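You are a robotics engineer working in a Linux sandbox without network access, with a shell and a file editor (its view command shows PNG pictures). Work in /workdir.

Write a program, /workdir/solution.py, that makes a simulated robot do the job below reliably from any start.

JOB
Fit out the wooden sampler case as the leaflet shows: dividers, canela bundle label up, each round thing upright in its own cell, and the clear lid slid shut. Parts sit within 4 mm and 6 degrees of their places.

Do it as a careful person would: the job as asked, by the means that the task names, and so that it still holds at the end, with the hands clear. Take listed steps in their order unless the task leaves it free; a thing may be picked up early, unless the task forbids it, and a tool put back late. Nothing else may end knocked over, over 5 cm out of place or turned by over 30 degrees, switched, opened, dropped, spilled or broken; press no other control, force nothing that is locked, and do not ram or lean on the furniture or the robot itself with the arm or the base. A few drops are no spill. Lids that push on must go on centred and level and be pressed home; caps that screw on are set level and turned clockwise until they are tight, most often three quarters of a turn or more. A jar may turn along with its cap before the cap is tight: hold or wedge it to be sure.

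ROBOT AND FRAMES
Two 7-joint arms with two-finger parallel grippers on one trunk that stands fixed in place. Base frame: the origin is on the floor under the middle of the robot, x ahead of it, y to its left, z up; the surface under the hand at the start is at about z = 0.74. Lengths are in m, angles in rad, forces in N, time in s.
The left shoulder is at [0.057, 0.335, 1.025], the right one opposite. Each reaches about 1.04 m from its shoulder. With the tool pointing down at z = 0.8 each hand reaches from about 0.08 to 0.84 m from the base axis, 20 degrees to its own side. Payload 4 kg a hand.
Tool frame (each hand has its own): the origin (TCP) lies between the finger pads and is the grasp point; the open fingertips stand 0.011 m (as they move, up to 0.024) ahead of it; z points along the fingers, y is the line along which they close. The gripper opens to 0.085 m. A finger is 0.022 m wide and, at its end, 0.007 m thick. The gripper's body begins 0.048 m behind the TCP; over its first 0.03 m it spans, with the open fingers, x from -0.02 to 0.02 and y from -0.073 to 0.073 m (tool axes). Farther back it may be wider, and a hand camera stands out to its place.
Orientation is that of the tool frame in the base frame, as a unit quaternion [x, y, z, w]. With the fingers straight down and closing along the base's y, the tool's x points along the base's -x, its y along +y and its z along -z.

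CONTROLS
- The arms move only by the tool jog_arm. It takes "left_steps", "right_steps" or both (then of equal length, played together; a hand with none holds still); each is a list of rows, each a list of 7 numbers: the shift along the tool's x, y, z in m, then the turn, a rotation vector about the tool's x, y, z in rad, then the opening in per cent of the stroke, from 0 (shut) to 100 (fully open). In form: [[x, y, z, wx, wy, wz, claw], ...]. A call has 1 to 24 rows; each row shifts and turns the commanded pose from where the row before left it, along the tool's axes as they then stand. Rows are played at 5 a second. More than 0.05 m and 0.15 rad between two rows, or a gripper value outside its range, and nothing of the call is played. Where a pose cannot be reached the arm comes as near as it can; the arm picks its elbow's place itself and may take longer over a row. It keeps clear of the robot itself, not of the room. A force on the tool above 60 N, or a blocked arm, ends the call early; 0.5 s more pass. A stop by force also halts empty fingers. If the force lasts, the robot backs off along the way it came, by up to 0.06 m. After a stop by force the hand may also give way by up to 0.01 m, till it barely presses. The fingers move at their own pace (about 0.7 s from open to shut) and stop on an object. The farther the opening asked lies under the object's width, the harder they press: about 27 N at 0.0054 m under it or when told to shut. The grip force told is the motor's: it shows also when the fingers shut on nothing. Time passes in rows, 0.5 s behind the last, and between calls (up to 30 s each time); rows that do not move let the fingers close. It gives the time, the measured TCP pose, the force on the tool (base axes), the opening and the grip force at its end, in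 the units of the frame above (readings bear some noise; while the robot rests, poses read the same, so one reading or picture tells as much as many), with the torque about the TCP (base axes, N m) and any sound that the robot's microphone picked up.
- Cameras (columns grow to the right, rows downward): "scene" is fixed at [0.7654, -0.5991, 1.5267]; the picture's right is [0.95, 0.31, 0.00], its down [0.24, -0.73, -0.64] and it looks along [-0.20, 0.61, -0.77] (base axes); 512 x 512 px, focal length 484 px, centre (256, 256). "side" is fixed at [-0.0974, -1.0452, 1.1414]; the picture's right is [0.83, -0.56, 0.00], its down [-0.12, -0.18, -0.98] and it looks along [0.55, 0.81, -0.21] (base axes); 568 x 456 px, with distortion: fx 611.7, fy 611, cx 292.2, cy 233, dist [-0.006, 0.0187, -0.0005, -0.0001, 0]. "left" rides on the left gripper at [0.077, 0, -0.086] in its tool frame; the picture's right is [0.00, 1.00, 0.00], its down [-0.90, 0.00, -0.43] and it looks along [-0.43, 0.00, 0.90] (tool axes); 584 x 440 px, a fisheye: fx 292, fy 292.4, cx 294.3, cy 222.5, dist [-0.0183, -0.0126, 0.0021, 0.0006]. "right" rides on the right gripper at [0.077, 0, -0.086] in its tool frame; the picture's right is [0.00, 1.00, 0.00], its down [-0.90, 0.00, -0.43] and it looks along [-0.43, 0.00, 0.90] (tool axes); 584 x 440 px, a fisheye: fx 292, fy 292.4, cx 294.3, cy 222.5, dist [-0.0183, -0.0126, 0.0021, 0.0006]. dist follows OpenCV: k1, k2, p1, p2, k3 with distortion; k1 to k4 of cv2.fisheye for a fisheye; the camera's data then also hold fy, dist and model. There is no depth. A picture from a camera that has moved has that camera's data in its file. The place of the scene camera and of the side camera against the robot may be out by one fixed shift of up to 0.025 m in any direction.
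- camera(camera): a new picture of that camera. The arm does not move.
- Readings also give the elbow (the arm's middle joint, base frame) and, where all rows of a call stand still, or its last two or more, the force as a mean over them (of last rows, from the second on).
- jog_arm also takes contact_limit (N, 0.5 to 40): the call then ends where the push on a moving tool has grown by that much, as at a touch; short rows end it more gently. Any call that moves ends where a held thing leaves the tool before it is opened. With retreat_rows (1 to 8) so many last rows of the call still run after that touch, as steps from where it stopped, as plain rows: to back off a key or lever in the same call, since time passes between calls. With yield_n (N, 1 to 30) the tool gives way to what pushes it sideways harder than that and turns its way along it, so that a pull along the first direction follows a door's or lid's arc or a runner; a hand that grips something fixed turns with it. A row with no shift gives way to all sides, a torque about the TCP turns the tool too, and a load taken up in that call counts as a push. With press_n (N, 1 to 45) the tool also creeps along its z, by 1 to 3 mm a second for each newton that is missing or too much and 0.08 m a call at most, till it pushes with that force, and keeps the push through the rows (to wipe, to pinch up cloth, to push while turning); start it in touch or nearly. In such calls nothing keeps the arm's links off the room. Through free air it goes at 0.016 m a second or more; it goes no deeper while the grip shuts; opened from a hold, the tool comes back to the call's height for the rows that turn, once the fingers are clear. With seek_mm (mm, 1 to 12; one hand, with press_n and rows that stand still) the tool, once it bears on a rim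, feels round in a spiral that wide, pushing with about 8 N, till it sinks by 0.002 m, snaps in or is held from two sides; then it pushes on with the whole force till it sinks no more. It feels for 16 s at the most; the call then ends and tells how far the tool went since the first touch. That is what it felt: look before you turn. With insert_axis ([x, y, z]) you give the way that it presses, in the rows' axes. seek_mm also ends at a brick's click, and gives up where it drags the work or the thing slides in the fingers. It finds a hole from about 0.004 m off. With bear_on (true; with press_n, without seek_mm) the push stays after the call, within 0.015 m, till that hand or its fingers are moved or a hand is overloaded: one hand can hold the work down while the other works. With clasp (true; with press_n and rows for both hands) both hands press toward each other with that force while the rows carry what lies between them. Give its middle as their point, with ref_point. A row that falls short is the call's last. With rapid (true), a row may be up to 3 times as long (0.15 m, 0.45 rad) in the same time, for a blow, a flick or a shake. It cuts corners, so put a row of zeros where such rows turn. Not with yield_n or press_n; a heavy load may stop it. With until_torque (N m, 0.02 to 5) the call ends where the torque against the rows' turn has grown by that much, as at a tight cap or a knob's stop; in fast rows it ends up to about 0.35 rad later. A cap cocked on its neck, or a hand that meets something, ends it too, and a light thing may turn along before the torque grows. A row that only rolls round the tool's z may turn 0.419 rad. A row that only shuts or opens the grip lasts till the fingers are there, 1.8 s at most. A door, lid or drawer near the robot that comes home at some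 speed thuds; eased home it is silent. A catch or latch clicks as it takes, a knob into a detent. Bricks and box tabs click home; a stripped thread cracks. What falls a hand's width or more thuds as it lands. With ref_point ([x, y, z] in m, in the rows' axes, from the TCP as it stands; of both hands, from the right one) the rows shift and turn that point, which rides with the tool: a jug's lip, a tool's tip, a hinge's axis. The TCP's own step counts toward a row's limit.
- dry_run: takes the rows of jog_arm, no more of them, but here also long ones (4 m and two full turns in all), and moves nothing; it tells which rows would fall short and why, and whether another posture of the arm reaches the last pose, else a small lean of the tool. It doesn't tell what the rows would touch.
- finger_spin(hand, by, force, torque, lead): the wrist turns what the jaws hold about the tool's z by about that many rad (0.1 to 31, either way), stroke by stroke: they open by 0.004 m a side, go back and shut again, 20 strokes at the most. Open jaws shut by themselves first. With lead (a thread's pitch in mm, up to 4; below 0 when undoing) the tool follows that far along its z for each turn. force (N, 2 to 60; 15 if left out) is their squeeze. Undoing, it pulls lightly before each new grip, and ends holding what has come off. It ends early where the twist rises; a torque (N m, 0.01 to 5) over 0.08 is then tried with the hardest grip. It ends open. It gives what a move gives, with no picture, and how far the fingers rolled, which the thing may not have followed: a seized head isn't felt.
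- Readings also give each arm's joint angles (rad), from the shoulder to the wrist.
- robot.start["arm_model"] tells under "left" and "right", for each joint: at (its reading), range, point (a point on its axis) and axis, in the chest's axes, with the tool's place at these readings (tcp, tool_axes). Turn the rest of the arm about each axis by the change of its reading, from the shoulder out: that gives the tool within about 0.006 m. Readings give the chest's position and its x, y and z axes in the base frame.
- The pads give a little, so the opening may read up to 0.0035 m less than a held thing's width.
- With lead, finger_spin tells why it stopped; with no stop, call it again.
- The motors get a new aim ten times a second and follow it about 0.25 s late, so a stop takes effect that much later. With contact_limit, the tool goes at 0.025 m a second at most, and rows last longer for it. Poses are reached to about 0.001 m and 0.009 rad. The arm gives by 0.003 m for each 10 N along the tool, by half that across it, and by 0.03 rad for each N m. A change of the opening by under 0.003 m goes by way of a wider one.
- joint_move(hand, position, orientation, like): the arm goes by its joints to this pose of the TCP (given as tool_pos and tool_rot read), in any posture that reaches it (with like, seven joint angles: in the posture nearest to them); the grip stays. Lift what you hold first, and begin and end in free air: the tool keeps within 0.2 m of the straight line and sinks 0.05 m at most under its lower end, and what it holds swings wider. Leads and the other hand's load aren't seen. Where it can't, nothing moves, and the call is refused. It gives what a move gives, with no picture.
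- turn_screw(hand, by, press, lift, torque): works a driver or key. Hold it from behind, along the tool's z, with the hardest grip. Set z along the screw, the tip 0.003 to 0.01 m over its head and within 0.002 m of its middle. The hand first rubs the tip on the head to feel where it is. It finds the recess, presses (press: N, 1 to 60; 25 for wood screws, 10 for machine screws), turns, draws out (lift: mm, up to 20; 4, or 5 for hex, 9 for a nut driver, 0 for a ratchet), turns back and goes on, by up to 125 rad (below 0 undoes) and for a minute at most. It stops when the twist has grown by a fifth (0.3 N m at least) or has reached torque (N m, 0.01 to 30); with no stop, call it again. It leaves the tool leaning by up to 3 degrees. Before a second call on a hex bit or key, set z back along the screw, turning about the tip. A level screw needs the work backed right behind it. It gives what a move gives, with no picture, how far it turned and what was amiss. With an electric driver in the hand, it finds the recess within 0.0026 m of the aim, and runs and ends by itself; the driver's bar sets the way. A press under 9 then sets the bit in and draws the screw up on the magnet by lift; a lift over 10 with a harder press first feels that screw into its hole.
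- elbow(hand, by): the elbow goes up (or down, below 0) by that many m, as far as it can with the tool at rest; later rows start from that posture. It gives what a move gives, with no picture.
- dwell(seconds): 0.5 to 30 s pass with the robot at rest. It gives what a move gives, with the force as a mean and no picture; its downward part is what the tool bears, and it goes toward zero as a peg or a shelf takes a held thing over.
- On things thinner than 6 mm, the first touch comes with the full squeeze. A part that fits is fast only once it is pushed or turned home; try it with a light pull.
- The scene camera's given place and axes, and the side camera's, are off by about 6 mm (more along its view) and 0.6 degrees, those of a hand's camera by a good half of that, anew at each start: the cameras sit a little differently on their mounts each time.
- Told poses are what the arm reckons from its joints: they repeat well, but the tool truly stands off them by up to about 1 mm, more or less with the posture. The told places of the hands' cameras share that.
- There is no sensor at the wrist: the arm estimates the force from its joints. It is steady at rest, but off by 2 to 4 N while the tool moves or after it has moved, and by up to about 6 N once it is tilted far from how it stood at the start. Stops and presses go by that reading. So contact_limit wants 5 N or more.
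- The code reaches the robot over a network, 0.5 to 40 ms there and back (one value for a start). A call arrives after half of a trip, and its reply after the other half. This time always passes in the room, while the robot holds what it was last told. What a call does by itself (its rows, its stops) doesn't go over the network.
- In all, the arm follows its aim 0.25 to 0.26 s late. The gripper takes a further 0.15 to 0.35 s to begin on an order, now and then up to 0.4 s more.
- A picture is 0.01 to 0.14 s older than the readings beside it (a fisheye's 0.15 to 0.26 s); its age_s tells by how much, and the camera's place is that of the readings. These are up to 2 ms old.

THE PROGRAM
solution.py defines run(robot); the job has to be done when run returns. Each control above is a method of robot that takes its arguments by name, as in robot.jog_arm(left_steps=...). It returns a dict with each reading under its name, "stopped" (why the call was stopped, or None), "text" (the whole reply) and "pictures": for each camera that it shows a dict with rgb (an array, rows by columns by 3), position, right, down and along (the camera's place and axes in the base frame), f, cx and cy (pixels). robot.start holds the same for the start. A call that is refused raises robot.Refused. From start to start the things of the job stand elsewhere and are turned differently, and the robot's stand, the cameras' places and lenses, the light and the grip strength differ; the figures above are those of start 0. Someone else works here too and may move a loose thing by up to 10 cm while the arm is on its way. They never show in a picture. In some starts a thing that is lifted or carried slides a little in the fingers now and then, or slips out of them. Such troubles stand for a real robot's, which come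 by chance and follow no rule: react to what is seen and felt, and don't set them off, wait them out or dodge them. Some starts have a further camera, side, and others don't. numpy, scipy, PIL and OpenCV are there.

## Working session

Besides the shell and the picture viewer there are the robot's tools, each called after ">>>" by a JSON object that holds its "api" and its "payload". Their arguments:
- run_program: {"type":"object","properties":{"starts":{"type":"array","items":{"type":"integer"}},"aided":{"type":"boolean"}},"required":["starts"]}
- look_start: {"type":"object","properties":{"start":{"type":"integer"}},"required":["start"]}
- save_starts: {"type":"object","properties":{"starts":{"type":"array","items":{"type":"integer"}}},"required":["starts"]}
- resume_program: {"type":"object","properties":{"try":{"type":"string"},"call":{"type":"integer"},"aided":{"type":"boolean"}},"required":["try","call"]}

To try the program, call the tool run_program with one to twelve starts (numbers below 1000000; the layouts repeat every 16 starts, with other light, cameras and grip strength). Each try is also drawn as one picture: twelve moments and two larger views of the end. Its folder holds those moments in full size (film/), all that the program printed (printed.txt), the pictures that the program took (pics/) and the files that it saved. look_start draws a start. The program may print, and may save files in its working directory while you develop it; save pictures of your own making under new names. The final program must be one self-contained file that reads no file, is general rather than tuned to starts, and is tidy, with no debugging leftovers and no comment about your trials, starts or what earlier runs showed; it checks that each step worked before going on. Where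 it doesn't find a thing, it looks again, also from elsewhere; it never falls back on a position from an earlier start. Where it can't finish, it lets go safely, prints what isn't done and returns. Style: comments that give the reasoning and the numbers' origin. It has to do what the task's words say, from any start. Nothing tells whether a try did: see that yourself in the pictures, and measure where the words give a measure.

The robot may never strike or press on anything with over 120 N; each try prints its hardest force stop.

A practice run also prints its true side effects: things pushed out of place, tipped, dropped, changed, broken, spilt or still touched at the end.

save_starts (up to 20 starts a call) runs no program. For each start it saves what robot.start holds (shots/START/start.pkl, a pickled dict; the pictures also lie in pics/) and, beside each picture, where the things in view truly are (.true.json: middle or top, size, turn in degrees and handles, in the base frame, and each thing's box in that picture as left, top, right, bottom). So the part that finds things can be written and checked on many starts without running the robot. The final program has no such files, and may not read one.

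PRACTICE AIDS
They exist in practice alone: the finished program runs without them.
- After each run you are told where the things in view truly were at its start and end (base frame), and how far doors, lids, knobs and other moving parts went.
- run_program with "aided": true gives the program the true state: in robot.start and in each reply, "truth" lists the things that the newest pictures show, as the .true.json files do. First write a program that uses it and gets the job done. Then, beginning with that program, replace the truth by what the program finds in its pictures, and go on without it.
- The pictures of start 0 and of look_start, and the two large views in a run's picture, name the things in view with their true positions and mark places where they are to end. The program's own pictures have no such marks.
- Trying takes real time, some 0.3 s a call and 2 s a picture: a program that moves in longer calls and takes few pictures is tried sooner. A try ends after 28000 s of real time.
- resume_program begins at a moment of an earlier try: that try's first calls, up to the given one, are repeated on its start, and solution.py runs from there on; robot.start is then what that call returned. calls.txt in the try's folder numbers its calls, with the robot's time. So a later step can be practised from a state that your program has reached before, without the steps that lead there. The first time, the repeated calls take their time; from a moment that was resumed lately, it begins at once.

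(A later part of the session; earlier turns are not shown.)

View /tmp/a.png

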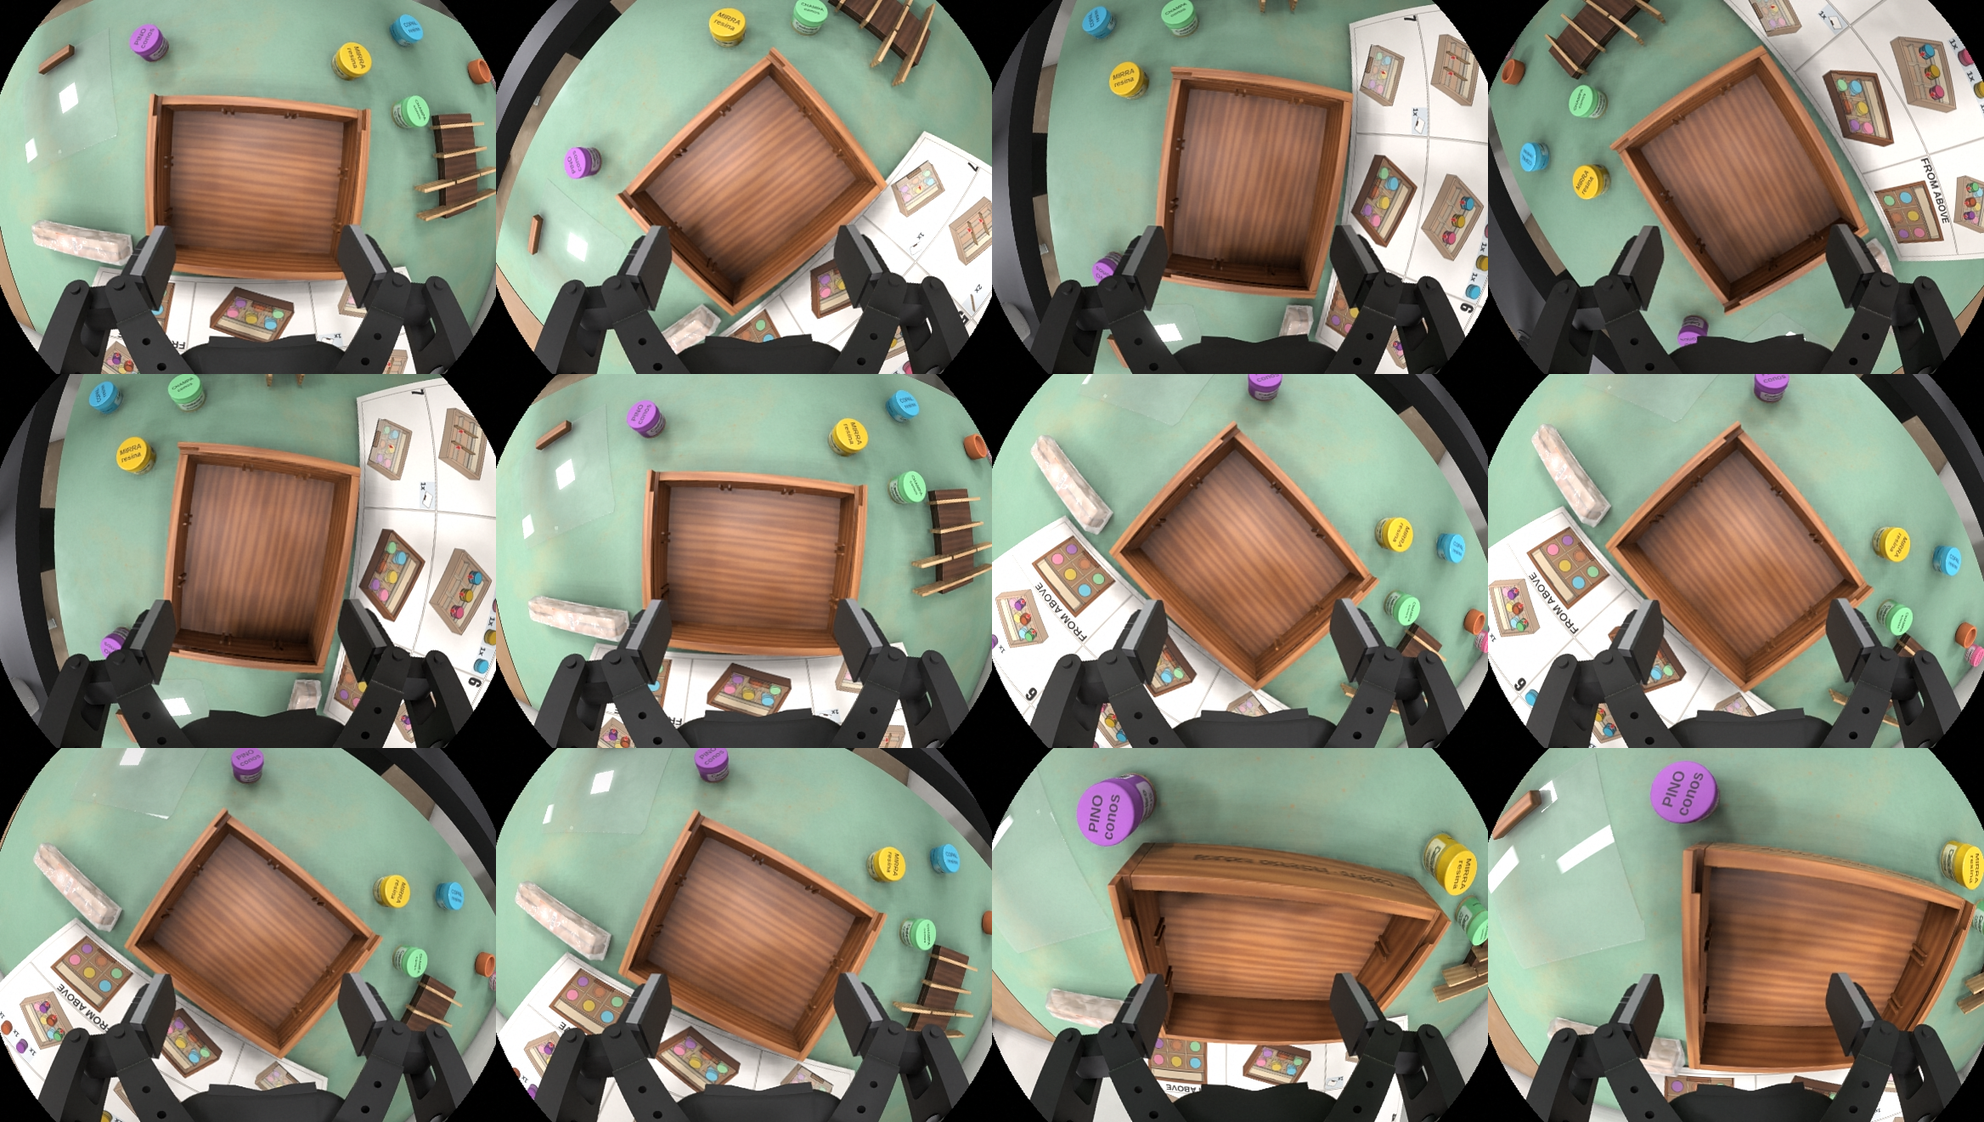

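View /tmp/b.png

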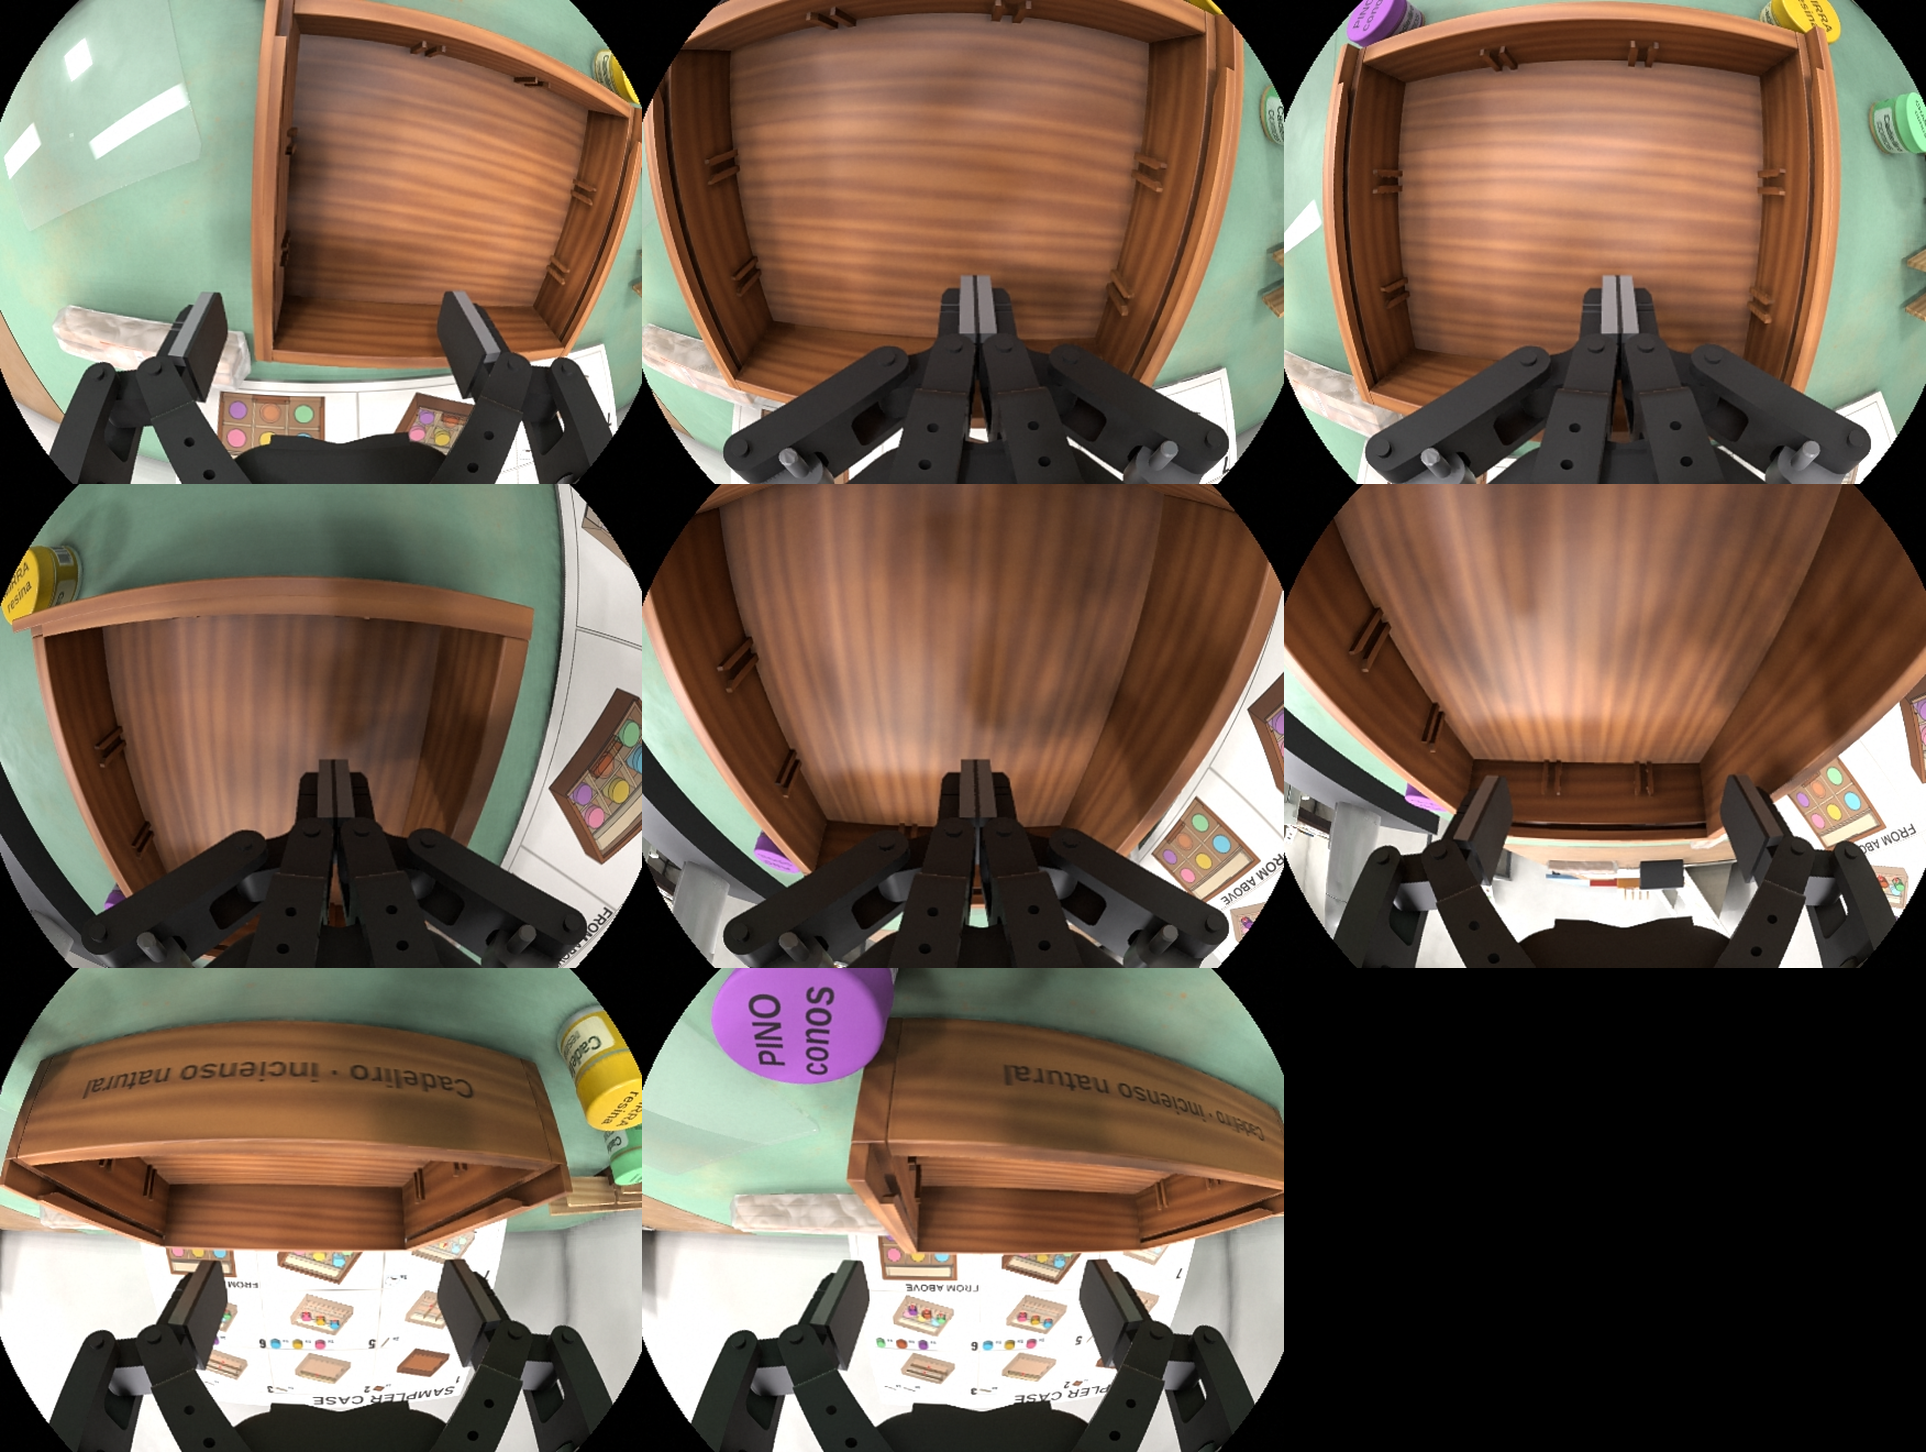

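View /tmp/c.png

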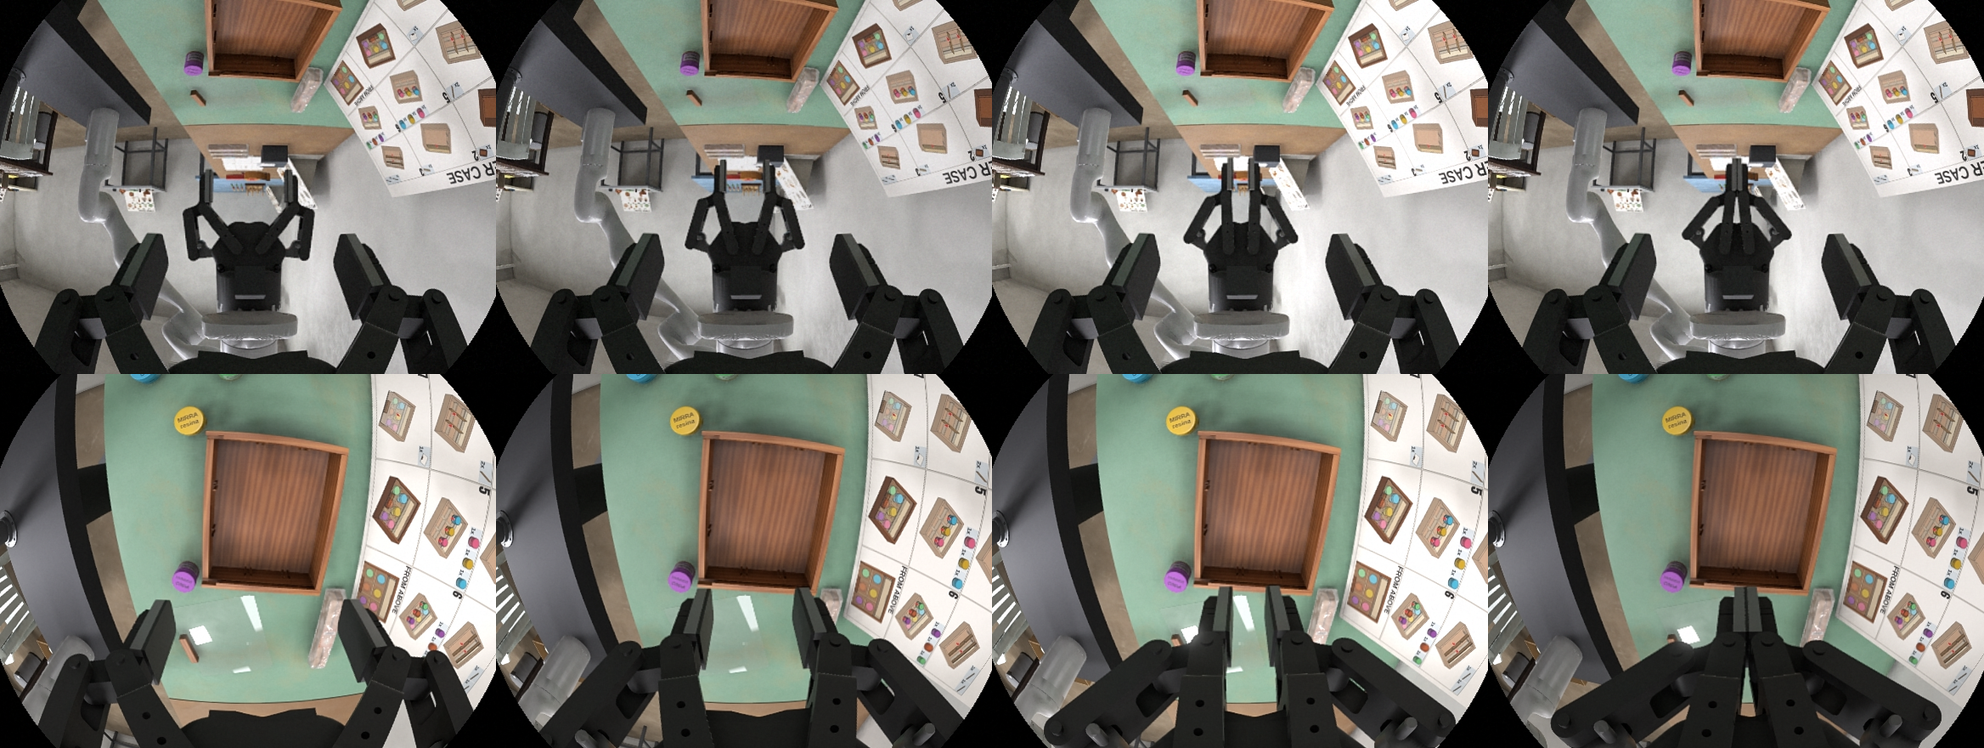

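```bash
cd /workdir; cat > dev/geo.py <<'EOF'
import numpy as np, cv2, pickle
from scipy.spatial.transform import Rotation as Rot
from scipy.optimize import least_squares
from scipy.ndimage import map_coordinates

def rotz(a):
    c,s=np.cos(a),np.sin(a); return np.array([[c,-s,0],[s,c,0],[0,0,1.]])
class Cam:
    def __init__(s,pic,mount=None):
        s.pic=pic; s.rgb=pic['rgb']
        R=np.stack([pic['right'],pic['down'],pic['along']],1); u,_,vt=np.linalg.svd(R); s.R0=u@vt
        s.p0=np.array(pic['position'],float)
        s.f=np.array([pic['f'],pic.get('fy',pic['f'])]); s.c=np.array([pic['cx'],pic['cy']])
        s.fish=pic.get('model')=='fisheye'; s.k=np.array(pic.get('dist',np.zeros(5)))
        s.set(np.zeros(6) if mount is None else mount)
    def set(s,m):
        s.p=s.p0+s.R0@m[:3]; s.R=s.R0@Rot.from_rotvec(m[3:6]).as_matrix(); s.fs=1+(m[6] if len(m)>6 else 0); return s
    def proj(s,P):
        Q=(np.asarray(P)-s.p)@s.R
        r=np.maximum(np.hypot(Q[...,0],Q[...,1]),1e-9)
        if s.fish:
            th=np.arctan2(r,Q[...,2]); t2=th*th; k=s.k
            d=th*(1+t2*(k[0]+t2*(k[1]+t2*(k[2]+t2*k[3]))))
            return Q[...,:2]*(d/r)[...,None]*s.f*s.fs+s.c
        return Q[...,:2]/Q[...,2:3]*s.f+s.c
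    def ray(s,uv):
        q=(np.asarray(uv,float)-s.c)/s.f/s.fs; d=np.maximum(np.linalg.norm(q,axis=-1),1e-9)
        if s.fish:
            th=d.copy(); k=s.k
            for _ in range(8):
                t2=th*th; th=d/(1+t2*(k[0]+t2*(k[1]+t2*(k[2]+t2*k[3]))))
        else: th=np.arctan(d)
        v=np.concatenate([q*(np.sin(th)/d)[...,None],np.cos(th)[...,None]],-1)
        return v@s.R.T
    def hit(s,uv,z):
        v=s.ray(uv); return s.p+v*((z-s.p[2])/v[...,2])[...,None]
    def sample(s,P,img=None):
        uv=s.proj(P).astype(np.float32)
        return cv2.remap(s.rgb if img is None else img,uv[...,0],uv[...,1],cv2.INTER_CUBIC)
def load(f):
    return pickle.load(open(f,'rb'))
def plane_view(cam,o,ex,ey,xr,yr,res,grid=0.01):
    xs=np.arange(xr[0],xr[1],res); ys=np.arange(yr[1],yr[0],-res)
    P=np.asarray(o)+xs[None,:,None]*np.asarray(ex)+ys[:,None,None]*np.asarray(ey)
    im=cam.sample(P)[:,:,::-1].copy()
    im=np.clip(255*(im/255.)**0.7,0,255).astype(np.uint8)
    if grid:
        for x in np.arange(np.ceil(xr[0]/grid-1e-6)*grid,xr[1],grid):
            u=int(round((x-xr[0])/res)); cv2.putText(im,'%d'%round(x*1000),(u-8,10),0,0.33,(255,255,0))
            for y in np.arange(np.ceil(yr[0]/grid-1e-6)*grid,yr[1],grid):
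                v=int(round((yr[1]-y)/res)); cv2.drawMarker(im,(u,v),(255,255,0),cv2.MARKER_CROSS,4)
        for y in np.arange(np.ceil(yr[0]/grid-1e-6)*grid,yr[1],grid):
            v=int(round((yr[1]-y)/res)); cv2.putText(im,'%d'%round(y*1000),(0,v+4),0,0.33,(255,255,0))
    return im
def hidden(P,eye,boxes,eps=0.0006):
    d=P-eye; out=np.zeros(len(P),bool)
    d=np.where(np.abs(d)<1e-9,1e-9,d)
    for lo,hi in boxes:
        a=(np.array(lo)+eps-eye)/d; b=(np.array(hi)-eps-eye)/d
        t0=np.minimum(a,b).max(1); t1=np.maximum(a,b).min(1)
        out|=(t0<t1)&(t0<1)&(t1>0)
    return out
EOF
cat > dev/fit1.py <<'EOF'
import sys; sys.path.insert(0,'/workdir/dev')
from geo import *
D='/workdir/runs/003_start3/'
cams=[Cam(load(D+'c%02d.pkl'%i)[0]) for i in range(20)]
# silhouette edges only, chroma
def edges(g):
    W,Dp,H,Hf=g
    E=[((-W,Dp,H),(W,Dp,H)),((W,Dp,H),(W,-Dp,H)),((W-.008,-Dp,Hf),(-W+.008,-Dp,Hf)),((-W,-Dp,H),(-W,Dp,H)),
       ((-W,Dp,0),(W,Dp,0)),((W,Dp,0),(W,-Dp,0)),((W,-Dp,0),(-W,-Dp,0)),((-W,-Dp,0),(-W,Dp,0))]
    N=[(0,1),(1,0),(0,-1),(-1,0)]*2
    t=np.linspace(0.05,0.95,30)[:,None]
    P=np.concatenate([np.array(a)*(1-t)+np.array(b)*t for a,b in E])
    N=np.repeat(np.array([n+(0,) for n in N],float),30,0)
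    T=np.concatenate([np.tile(np.subtract(b,a),(30,1)) for a,b in E])
    return P,N,T
x=np.r_[np.zeros(7),0.559,0.012,np.radians(-94),0.521,-0.009,np.radians(-96),0.102,0.084,0.056,0.048,0]
def world(x,i,P):
    q=x[7:10] if i<10 else x[10:13]
    return P@rotz(q[2]).T+[q[0],q[1],0.74]
for it,rng in enumerate([10,6,4,3,2]):
    obs=[]
    P,N,T=edges(x[13:17])
    for i,c in enumerate(cams):
        c.set(x[:7]); q=x[7:10] if i<10 else x[10:13]
        eye=(c.p-[q[0],q[1],0.74])@rotz(q[2])
        facing=((eye-P)*N).sum(1)
        ok=np.where(P[:,2]>0.01,facing<-0.003,facing>0.003)
        uv=c.proj(world(x,i,P)); t=c.proj(world(x,i,P+T*1e-3))-uv; t/=np.linalg.norm(t,axis=1)[:,None]
        n=np.c_[t[:,1],-t[:,0]]; o=c.proj(world(x,i,P+N*1e-3))-uv; n*=np.sign((n*o).sum(1))[:,None]
        f=c.rgb.astype(float); F=f[...,1]-f[...,0]*0.0
        s=np.arange(-rng-3,rng+3.01,0.25); S=uv[:,None]+s[None,:,None]*n[:,None]
        prof=np.stack([map_coordinates(f[...,k],[S[...,1],S[...,0]],order=1) for k in range(3)],-1)
        ch=(prof[...,1]-prof[...,0])
        lum=prof[...,1]
        g=ch[:,8:]-ch[:,:-8]; ss=s[4:-4]
        k=g[:,8:-8].argmax(1)+8; a=np.arange(len(k))
        # centroid of the gradient
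        w=np.clip(g-0.3*g[a,k][:,None],0,None)*(np.abs(ss[None]-ss[k][:,None])<2.1)
        off=(w*ss).sum(1)/(w.sum(1)+1e-9)
        ok&=(g[a,k]>25)&(prof.max(2).min(1)>50)&(np.linalg.norm(uv-c.c,axis=1)<290)&(uv[:,1]>8)&(uv[:,1]<430)
        obs.append((np.where(ok)[0],(uv+off[:,None]*n)[ok],n[ok]))
    def res(x,split=False):
        P,_,_=edges(x[13:17]); r=[]
        for i,c in enumerate(cams):
            c.set(x[:7]); idx,m,n=obs[i]
            r.append(((c.proj(world(x,i,P[idx]))-m)*n).sum(1)+x[17])
        if split: return r
        return np.concatenate(r+[[(x[15]-0.056)*1e5]])
    sol=least_squares(res,x,loss='soft_l1',f_scale=0.4,x_scale=1e-3); x=sol.x
    print(it,np.round(x[:3]*1e3,2),np.round(np.degrees(x[3:6]),3),round(x[6],4),np.round(x[7:13],4),np.round(x[13:17]*1e3,2),x[17],np.median(np.abs(sol.fun)))
for i,r in enumerate(res(x,True)): print(i,len(r),np.round(np.median(np.abs(r)),2) if len(r) else None,end='; ')
np.save('/tmp/x1.npy',x)
EOF
python3 dev/fit1.py
```

```text
0 [-2.88  1.92  0.56] [-0.108 -0.297  0.135] -0.0038 [ 0.559   0.0132 -1.638   0.5208 -0.0072 -1.671 ] [103.43  85.02  56.    46.39] -0.8103051659828054 0.23222459487461655
1 [-3.24  1.82 -0.07] [-0.132 -0.211  0.085] 0.0005 [ 0.5589  0.0132 -1.637   0.5207 -0.0073 -1.6708] [103.62  85.29  56.    46.14] -1.261389846790624 0.23644128144724308
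2 [-3.18  1.83 -0.21] [-0.13  -0.225  0.1  ] 0.0018 [ 0.5589  0.0132 -1.6372  0.5206 -0.0072 -1.6711] [103.64  85.35  56.    46.1 ] -1.386444362487484 0.23678459588018796
3 [-3.2   1.71 -0.17] [-0.156 -0.222  0.088] 0.0016 [ 0.5589  0.0132 -1.637   0.5206 -0.0072 -1.6712] [103.64  85.37  56.    46.03] -1.3868991456385267 0.22995463764753987
4 [-3.14  1.76  0.36] [-0.146 -0.234  0.042] -0.0003 [ 0.5589  0.0132 -1.6362  0.5208 -0.0073 -1.669 ] [103.36  85.15  56.    46.02] -1.1349710358296023 0.21049930092427482
0 102 0.16; 1 111 0.18; 2 106 0.08; 3 112 0.25; 4 106 0.16; 5 101 0.09; 6 112 0.15; 7 111 0.23; 8 111 0.1; 9 107 0.15; 10 76 0.42; 11 75 0.83; 12 70 1.13; 13 45 0.25; 14 74 0.93; 15 35 0.55; 16 23 0.5; 17 42 1.03; 18 70 0.69; 19 55 0.4; 
```

```bash
cd /workdir; cat > /tmp/v.py <<'EOF'
import sys; sys.path.insert(0,'/workdir/dev')
from geo import *
D='/workdir/runs/003_start3/'
x=np.load('/tmp/x1.npy')
cams=[Cam(load(D+'c%02d.pkl'%i)[0],x[:7]) for i in range(20)]
def pv(i,o,ex,ey,xr,yr,res):
    q=x[7:10] if i<10 else x[10:13]; R=rotz(q[2])
    return plane_view(cams[i],R@np.array(o)+[q[0],q[1],0.74],R@np.array(ex),R@np.array(ey),xr,yr,res)
X,Y,Z=np.eye(3)
a=pv(14,[0,0,0.056],X,Y,(-0.11,0.11),(-0.095,0.095),0.00025)
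b=pv(14,[0,0,0.006],X,Y,(-0.11,0.11),(-0.095,0.095),0.00025)
c=pv(18,[0,-0.084,0],X,Z,(-0.11,0.11),(-0.005,0.07),0.00025)
d=pv(17,[0.093,0,0],Y,Z,(-0.11,0.11),(-0.005,0.07),0.00025)
e=pv(19,[0,-0.084,0],X,Z,(-0.11,0.11),(-0.005,0.07),0.00025)
f=pv(14,[-0.093,0,0],Y,Z,(-0.11,0.11),(-0.005,0.07),0.00025)
cv2.imwrite('/tmp/a.png',np.vstack([np.hstack([a,b]),np.hstack([c,d]),np.hstack([e,f])]))
EOF
python3 /tmp/v.py
```

```text
(no output)
```

View /tmp/a.png

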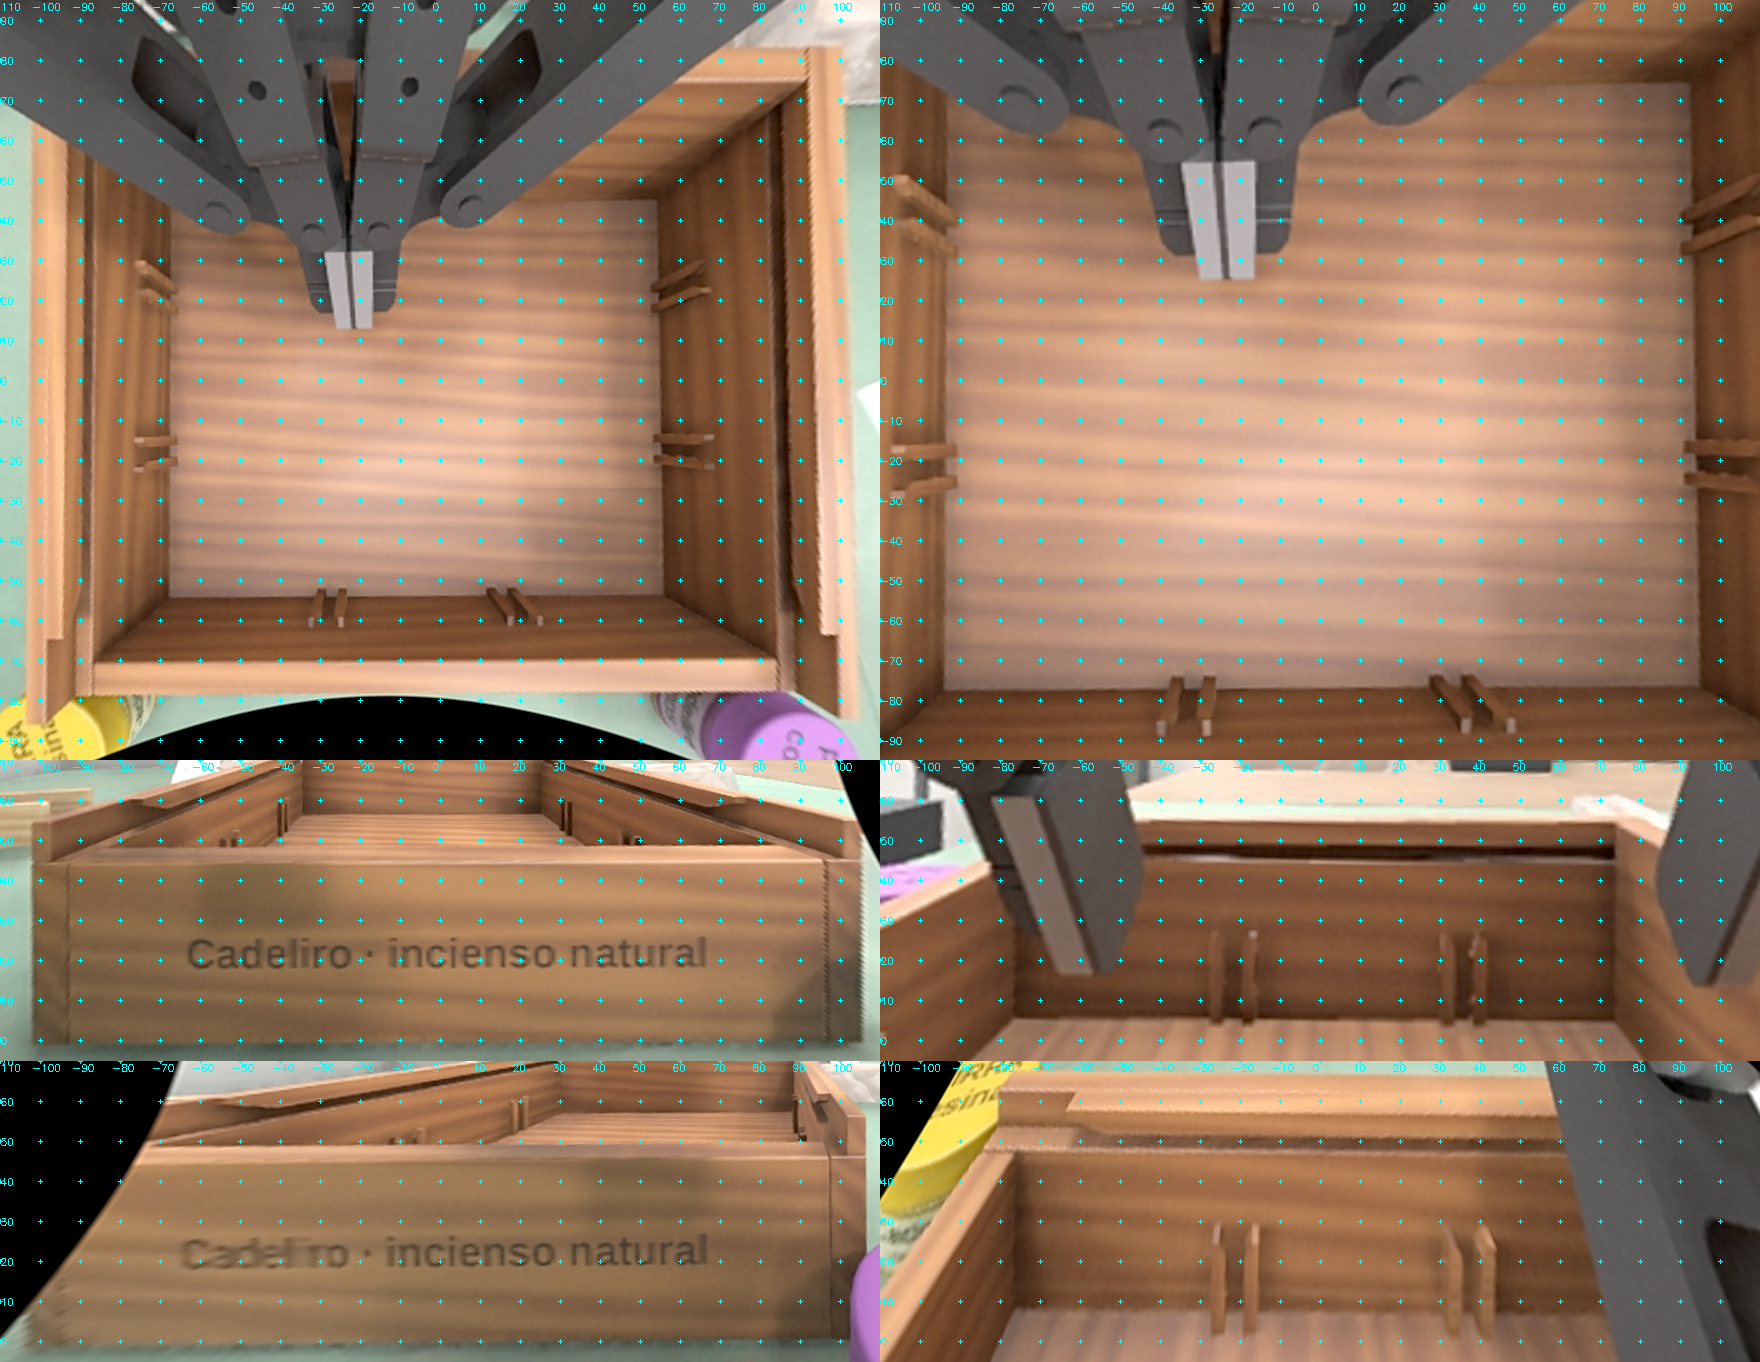

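```bash
cd /workdir; cat > /tmp/v.py <<'EOF'
import sys; sys.path.insert(0,'/workdir/dev')
from geo import *
D='/workdir/runs/003_start3/'
ims=[]
for k in (0,1,3):
    pic,r=load(D+'g%d.pkl'%k); c=Cam(pic)
    p=np.array(r['right_tool_pos']); R=Rot.from_quat(r['right_tool_rot']).as_matrix()
    ims.append(plane_view(c,p+R[:,0]*0.008,R[:,1],-R[:,2],(-0.08,0.08),(-0.04,0.13),0.00028))
x=np.load('/tmp/x1.npy')
D='/workdir/runs/002_start3/'
c=Cam(load(D+'leaf8.pkl')[0],x[:7])
# leaflet plane from 4 corners of the drawn case
im=cv2.rotate(c.rgb,cv2.ROTATE_180)
uv=np.array([[218,137],[369,137],[363,256],[222,256]],float); uv=np.array([583,439])-uv
rays=c.ray(uv)
ax=rays.mean(0); ax/=np.linalg.norm(ax); e1=np.cross(ax,[0,0,1]); e1/=np.linalg.norm(e1); e2=np.cross(ax,e1)
q=np.c_[rays@e1,rays@e2]/(rays@ax)[:,None]
H=cv2.getPerspectiveTransform(np.float32([[-102,84],[102,84],[102,-84],[-102,-84]]),np.float32(q))
xs=np.arange(-110,110,0.25); ys=np.arange(92,-92,-0.25); X,Y=np.meshgrid(xs,ys)
Q=np.stack([X,Y,X*0+1],-1)@H.T; Q=Q[...,:2]/Q[...,2:]
P=c.p+ax+Q[...,:1]*e1+Q[...,1:]*e2
L=c.sample(P)[:,:,::-1].copy()
for v in range(-80,90,10):
    cv2.putText(L,str(v),(0,int((92-v)*4)+4),0,0.35,(255,0,0))
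    for u in range(-100,110,10):
        cv2.drawMarker(L,(int((u+110)*4),int((92-v)*4)),(255,0,0),cv2.MARKER_CROSS,4); cv2.putText(L,str(u),(int((u+110)*4)-8,10),0,0.35,(255,0,0))
top=np.hstack(ims); bot=np.zeros((L.shape[0],top.shape[1],3),np.uint8); bot[:,:L.shape[1]]=L
cv2.imwrite('/tmp/a.png',np.vstack([top,bot]))
EOF
python3 /tmp/v.py
```

```text
Traceback (most recent call last):
  File "/tmp/v.py", line 7, in <module>
    p=np.array(r['right_tool_pos']); R=Rot.from_quat(r['right_tool_rot']).as_matrix()
               ~^^^^^^^^^^^^^^^^^^
KeyError: 'right_tool_pos'
```

View /tmp/a.png

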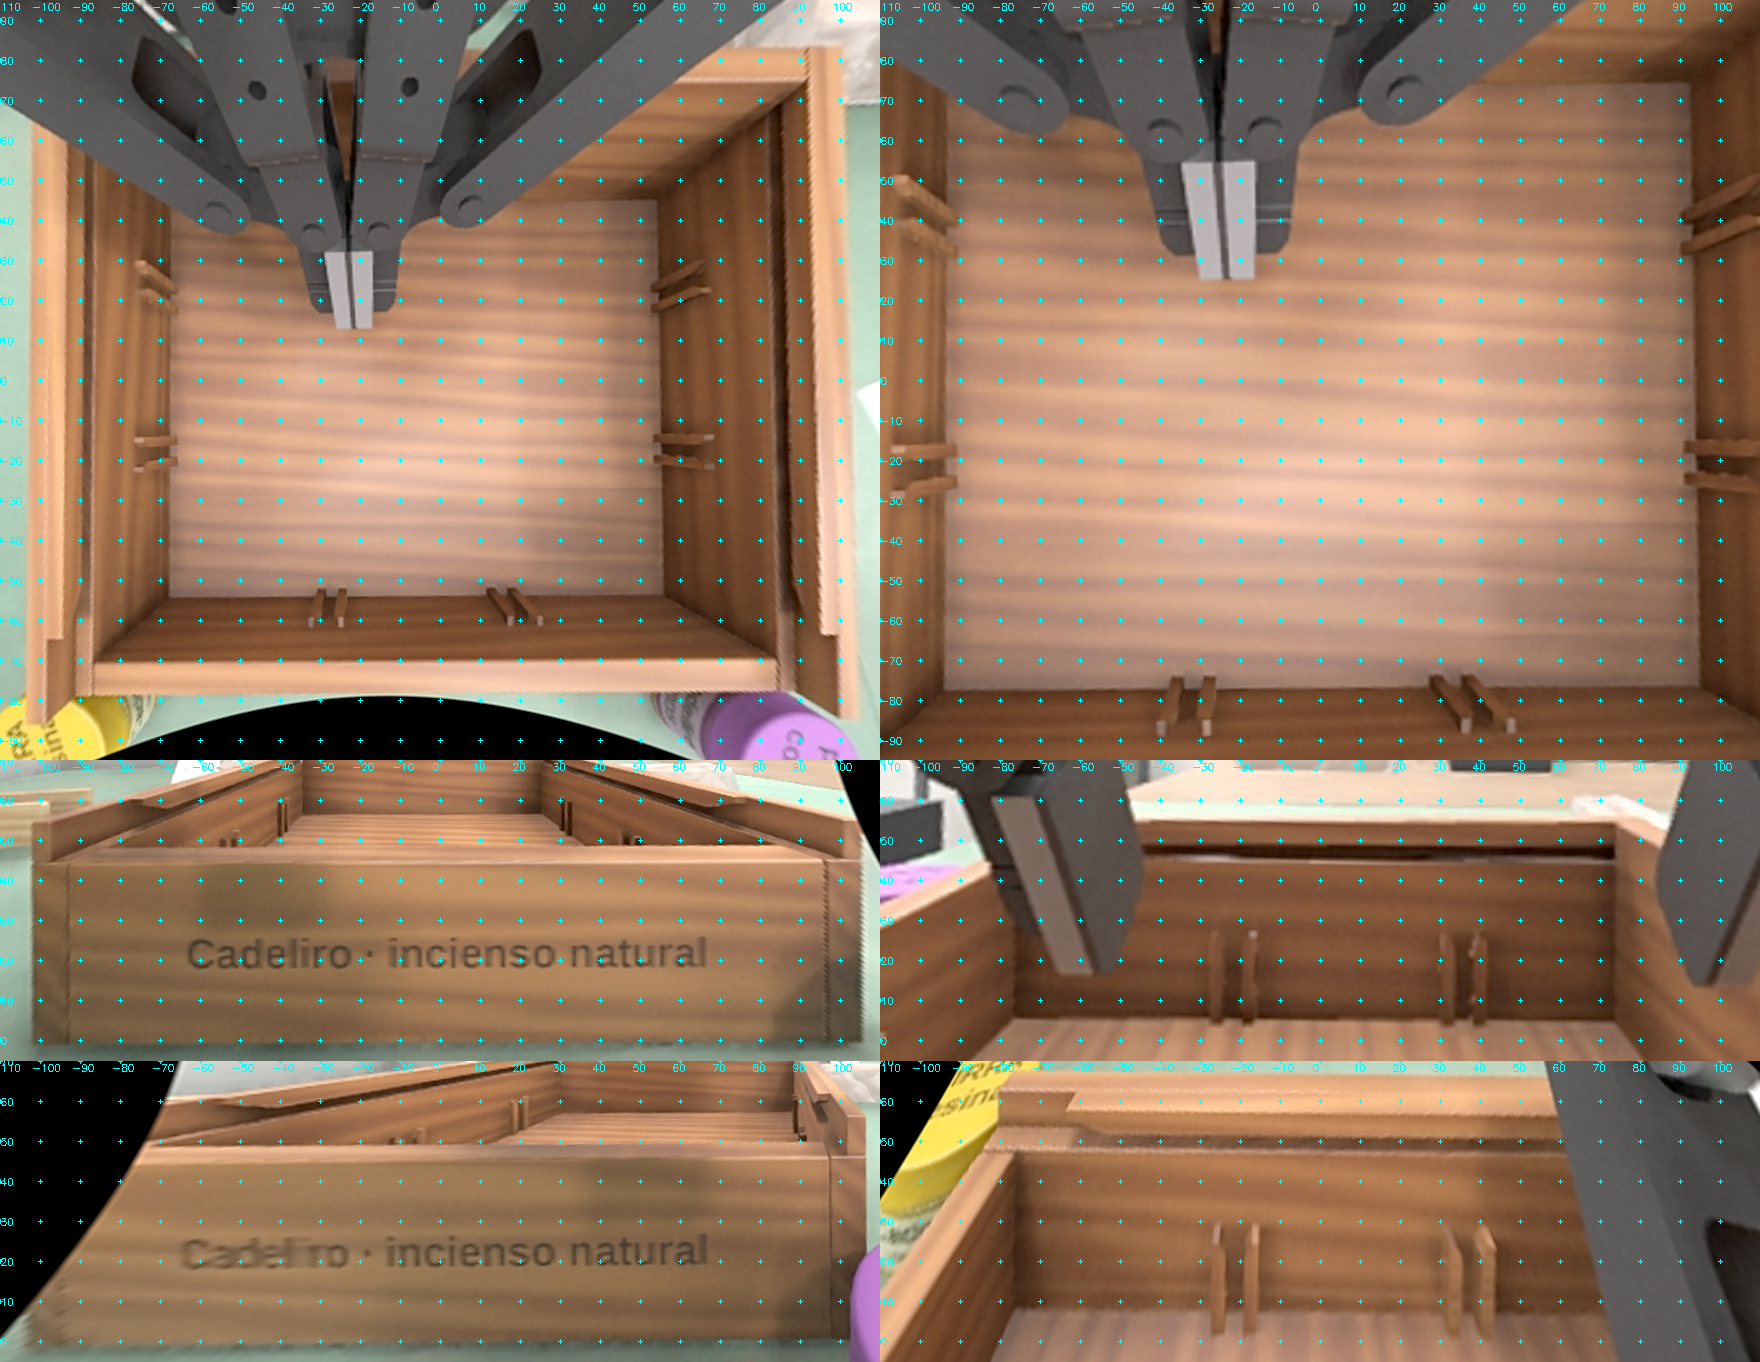

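```bash
cd /workdir; python3 - <<'EOF'
import pickle
pic,r=pickle.load(open('/workdir/runs/003_start3/g0.pkl','rb')); print(r)
s=open('/tmp/v.py').read()
s=s.replace("p=np.array(r['right_tool_pos']); R=Rot.from_quat(r['right_tool_rot']).as_matrix()","p=np.array([0.5007,-0.0006,0.9986]); R=rotz(-np.pi/2)@np.diag([-1.,1,-1])")
open('/tmp/v.py','w').write(s)
EOF
rm /tmp/a.png; python3 /tmp/v.py
```

```text
{'stopped': None, 'text': 'taken', 'taken': '', 'truth': [{'name': 'wooden sampler case', 'centre': [0.521, -0.009, 0.768], 'size': [0.204, 0.168, 0.056], 'yaw': -96.0, 'tilt': 0, 'foot_top_z': [0.74, 0.796]}, {'name': 'plain long divider', 'centre': [0.581, 0.311, 0.76], 'size': [0.185, 0.004, 0.024], 'yaw': -79.0, 'tilt': 0, 'foot_top_z': [0.748, 0.772]}, {'name': 'slotted long divider', 'centre': [0.546, 0.304, 0.76], 'size': [0.185, 0.004, 0.024], 'yaw': -79.0, 'tilt': 0, 'foot_top_z': [0.748, 0.772]}, {'name': 'short divider', 'centre': [0.51, 0.297, 0.76], 'size': [0.109, 0.004, 0.024], 'yaw': -79.0, 'tilt': 0, 'foot_top_z': [0.748, 0.772]}, {'name': 'short divider', 'centre': [0.475, 0.291, 0.76], 'size': [0.109, 0.004, 0.024], 'yaw': -79.0, 'tilt': 0, 'foot_top_z': [0.748, 0.772]}, {'name': 'copal resin tin', 'centre': [0.357, 0.209, 0.756], 'size': [0.038, 0.038, 0.033], 'yaw': 117.0, 'tilt': 0, 'foot_top_z': [0.74, 0.773]}, {'name': 'mirra resin tin', 'centre': [0.421, 0.119, 0.756], 'size': [0.038, 0.038, 0.033], 'yaw': 14.0, 'tilt': 0, 'foot_top_z': [0.74, 0.773]}, {'name': 'rosa resin tin', 'centre': [0.366, 0.456, 0.756], 'size': [0.038, 0.038, 0.033], 'yaw': 43.0, 'tilt': 0, 'foot_top_z': [0.74, 0.773]}, {'name': 'champa cone tub', 'centre': [0.472, 0.196, 0.758], 'size': [0.036, 0.036, 0.037], 'yaw': 32.0, 'tilt': 0, 'foot_top_z': [0.74, 0.777]}, {'name':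 'clay cone burner', 'centre': [0.374, 0.373, 0.755], 'size': [0.04, 0.04, 0.03], 'yaw': 104.0, 'tilt': 0, 'foot_top_z': [0.74, 0.77]}, {'name': 'pino cone tub', 'centre': [0.396, -0.106, 0.758], 'size': [0.036, 0.036, 0.037], 'yaw': 157.0, 'tilt': 0, 'foot_top_z': [0.74, 0.777]}, {'name': 'canela bar bundle', 'centre': [0.631, -0.226, 0.757], 'size': [0.029, 0.175, 0.034], 'yaw': 177.0, 'tilt': 0, 'foot_top_z': [0.74, 0.774]}, {'name': 'clear sliding lid', 'centre': [0.443, -0.259, 0.749], 'size': [0.192, 0.158, 0.018], 'yaw': -78.0, 'tilt': 0, 'foot_top_z': [0.74, 0.758]}, {'name': 'leaflet', 'centre': [0.768, 0.01, 0.873], 'size': [0.42, 0.193, 0.265], 'yaw': -90.0, 'tilt': 0, 'foot_top_z': [0.74, 1.005]}, {'name': 'divider holder', 'centre': [0.528, 0.301, 0.748], 'size': [0.08, 0.14, 0.017], 'yaw': -79.0, 'tilt': 0, 'foot_top_z': [0.74, 0.757]}]}
```

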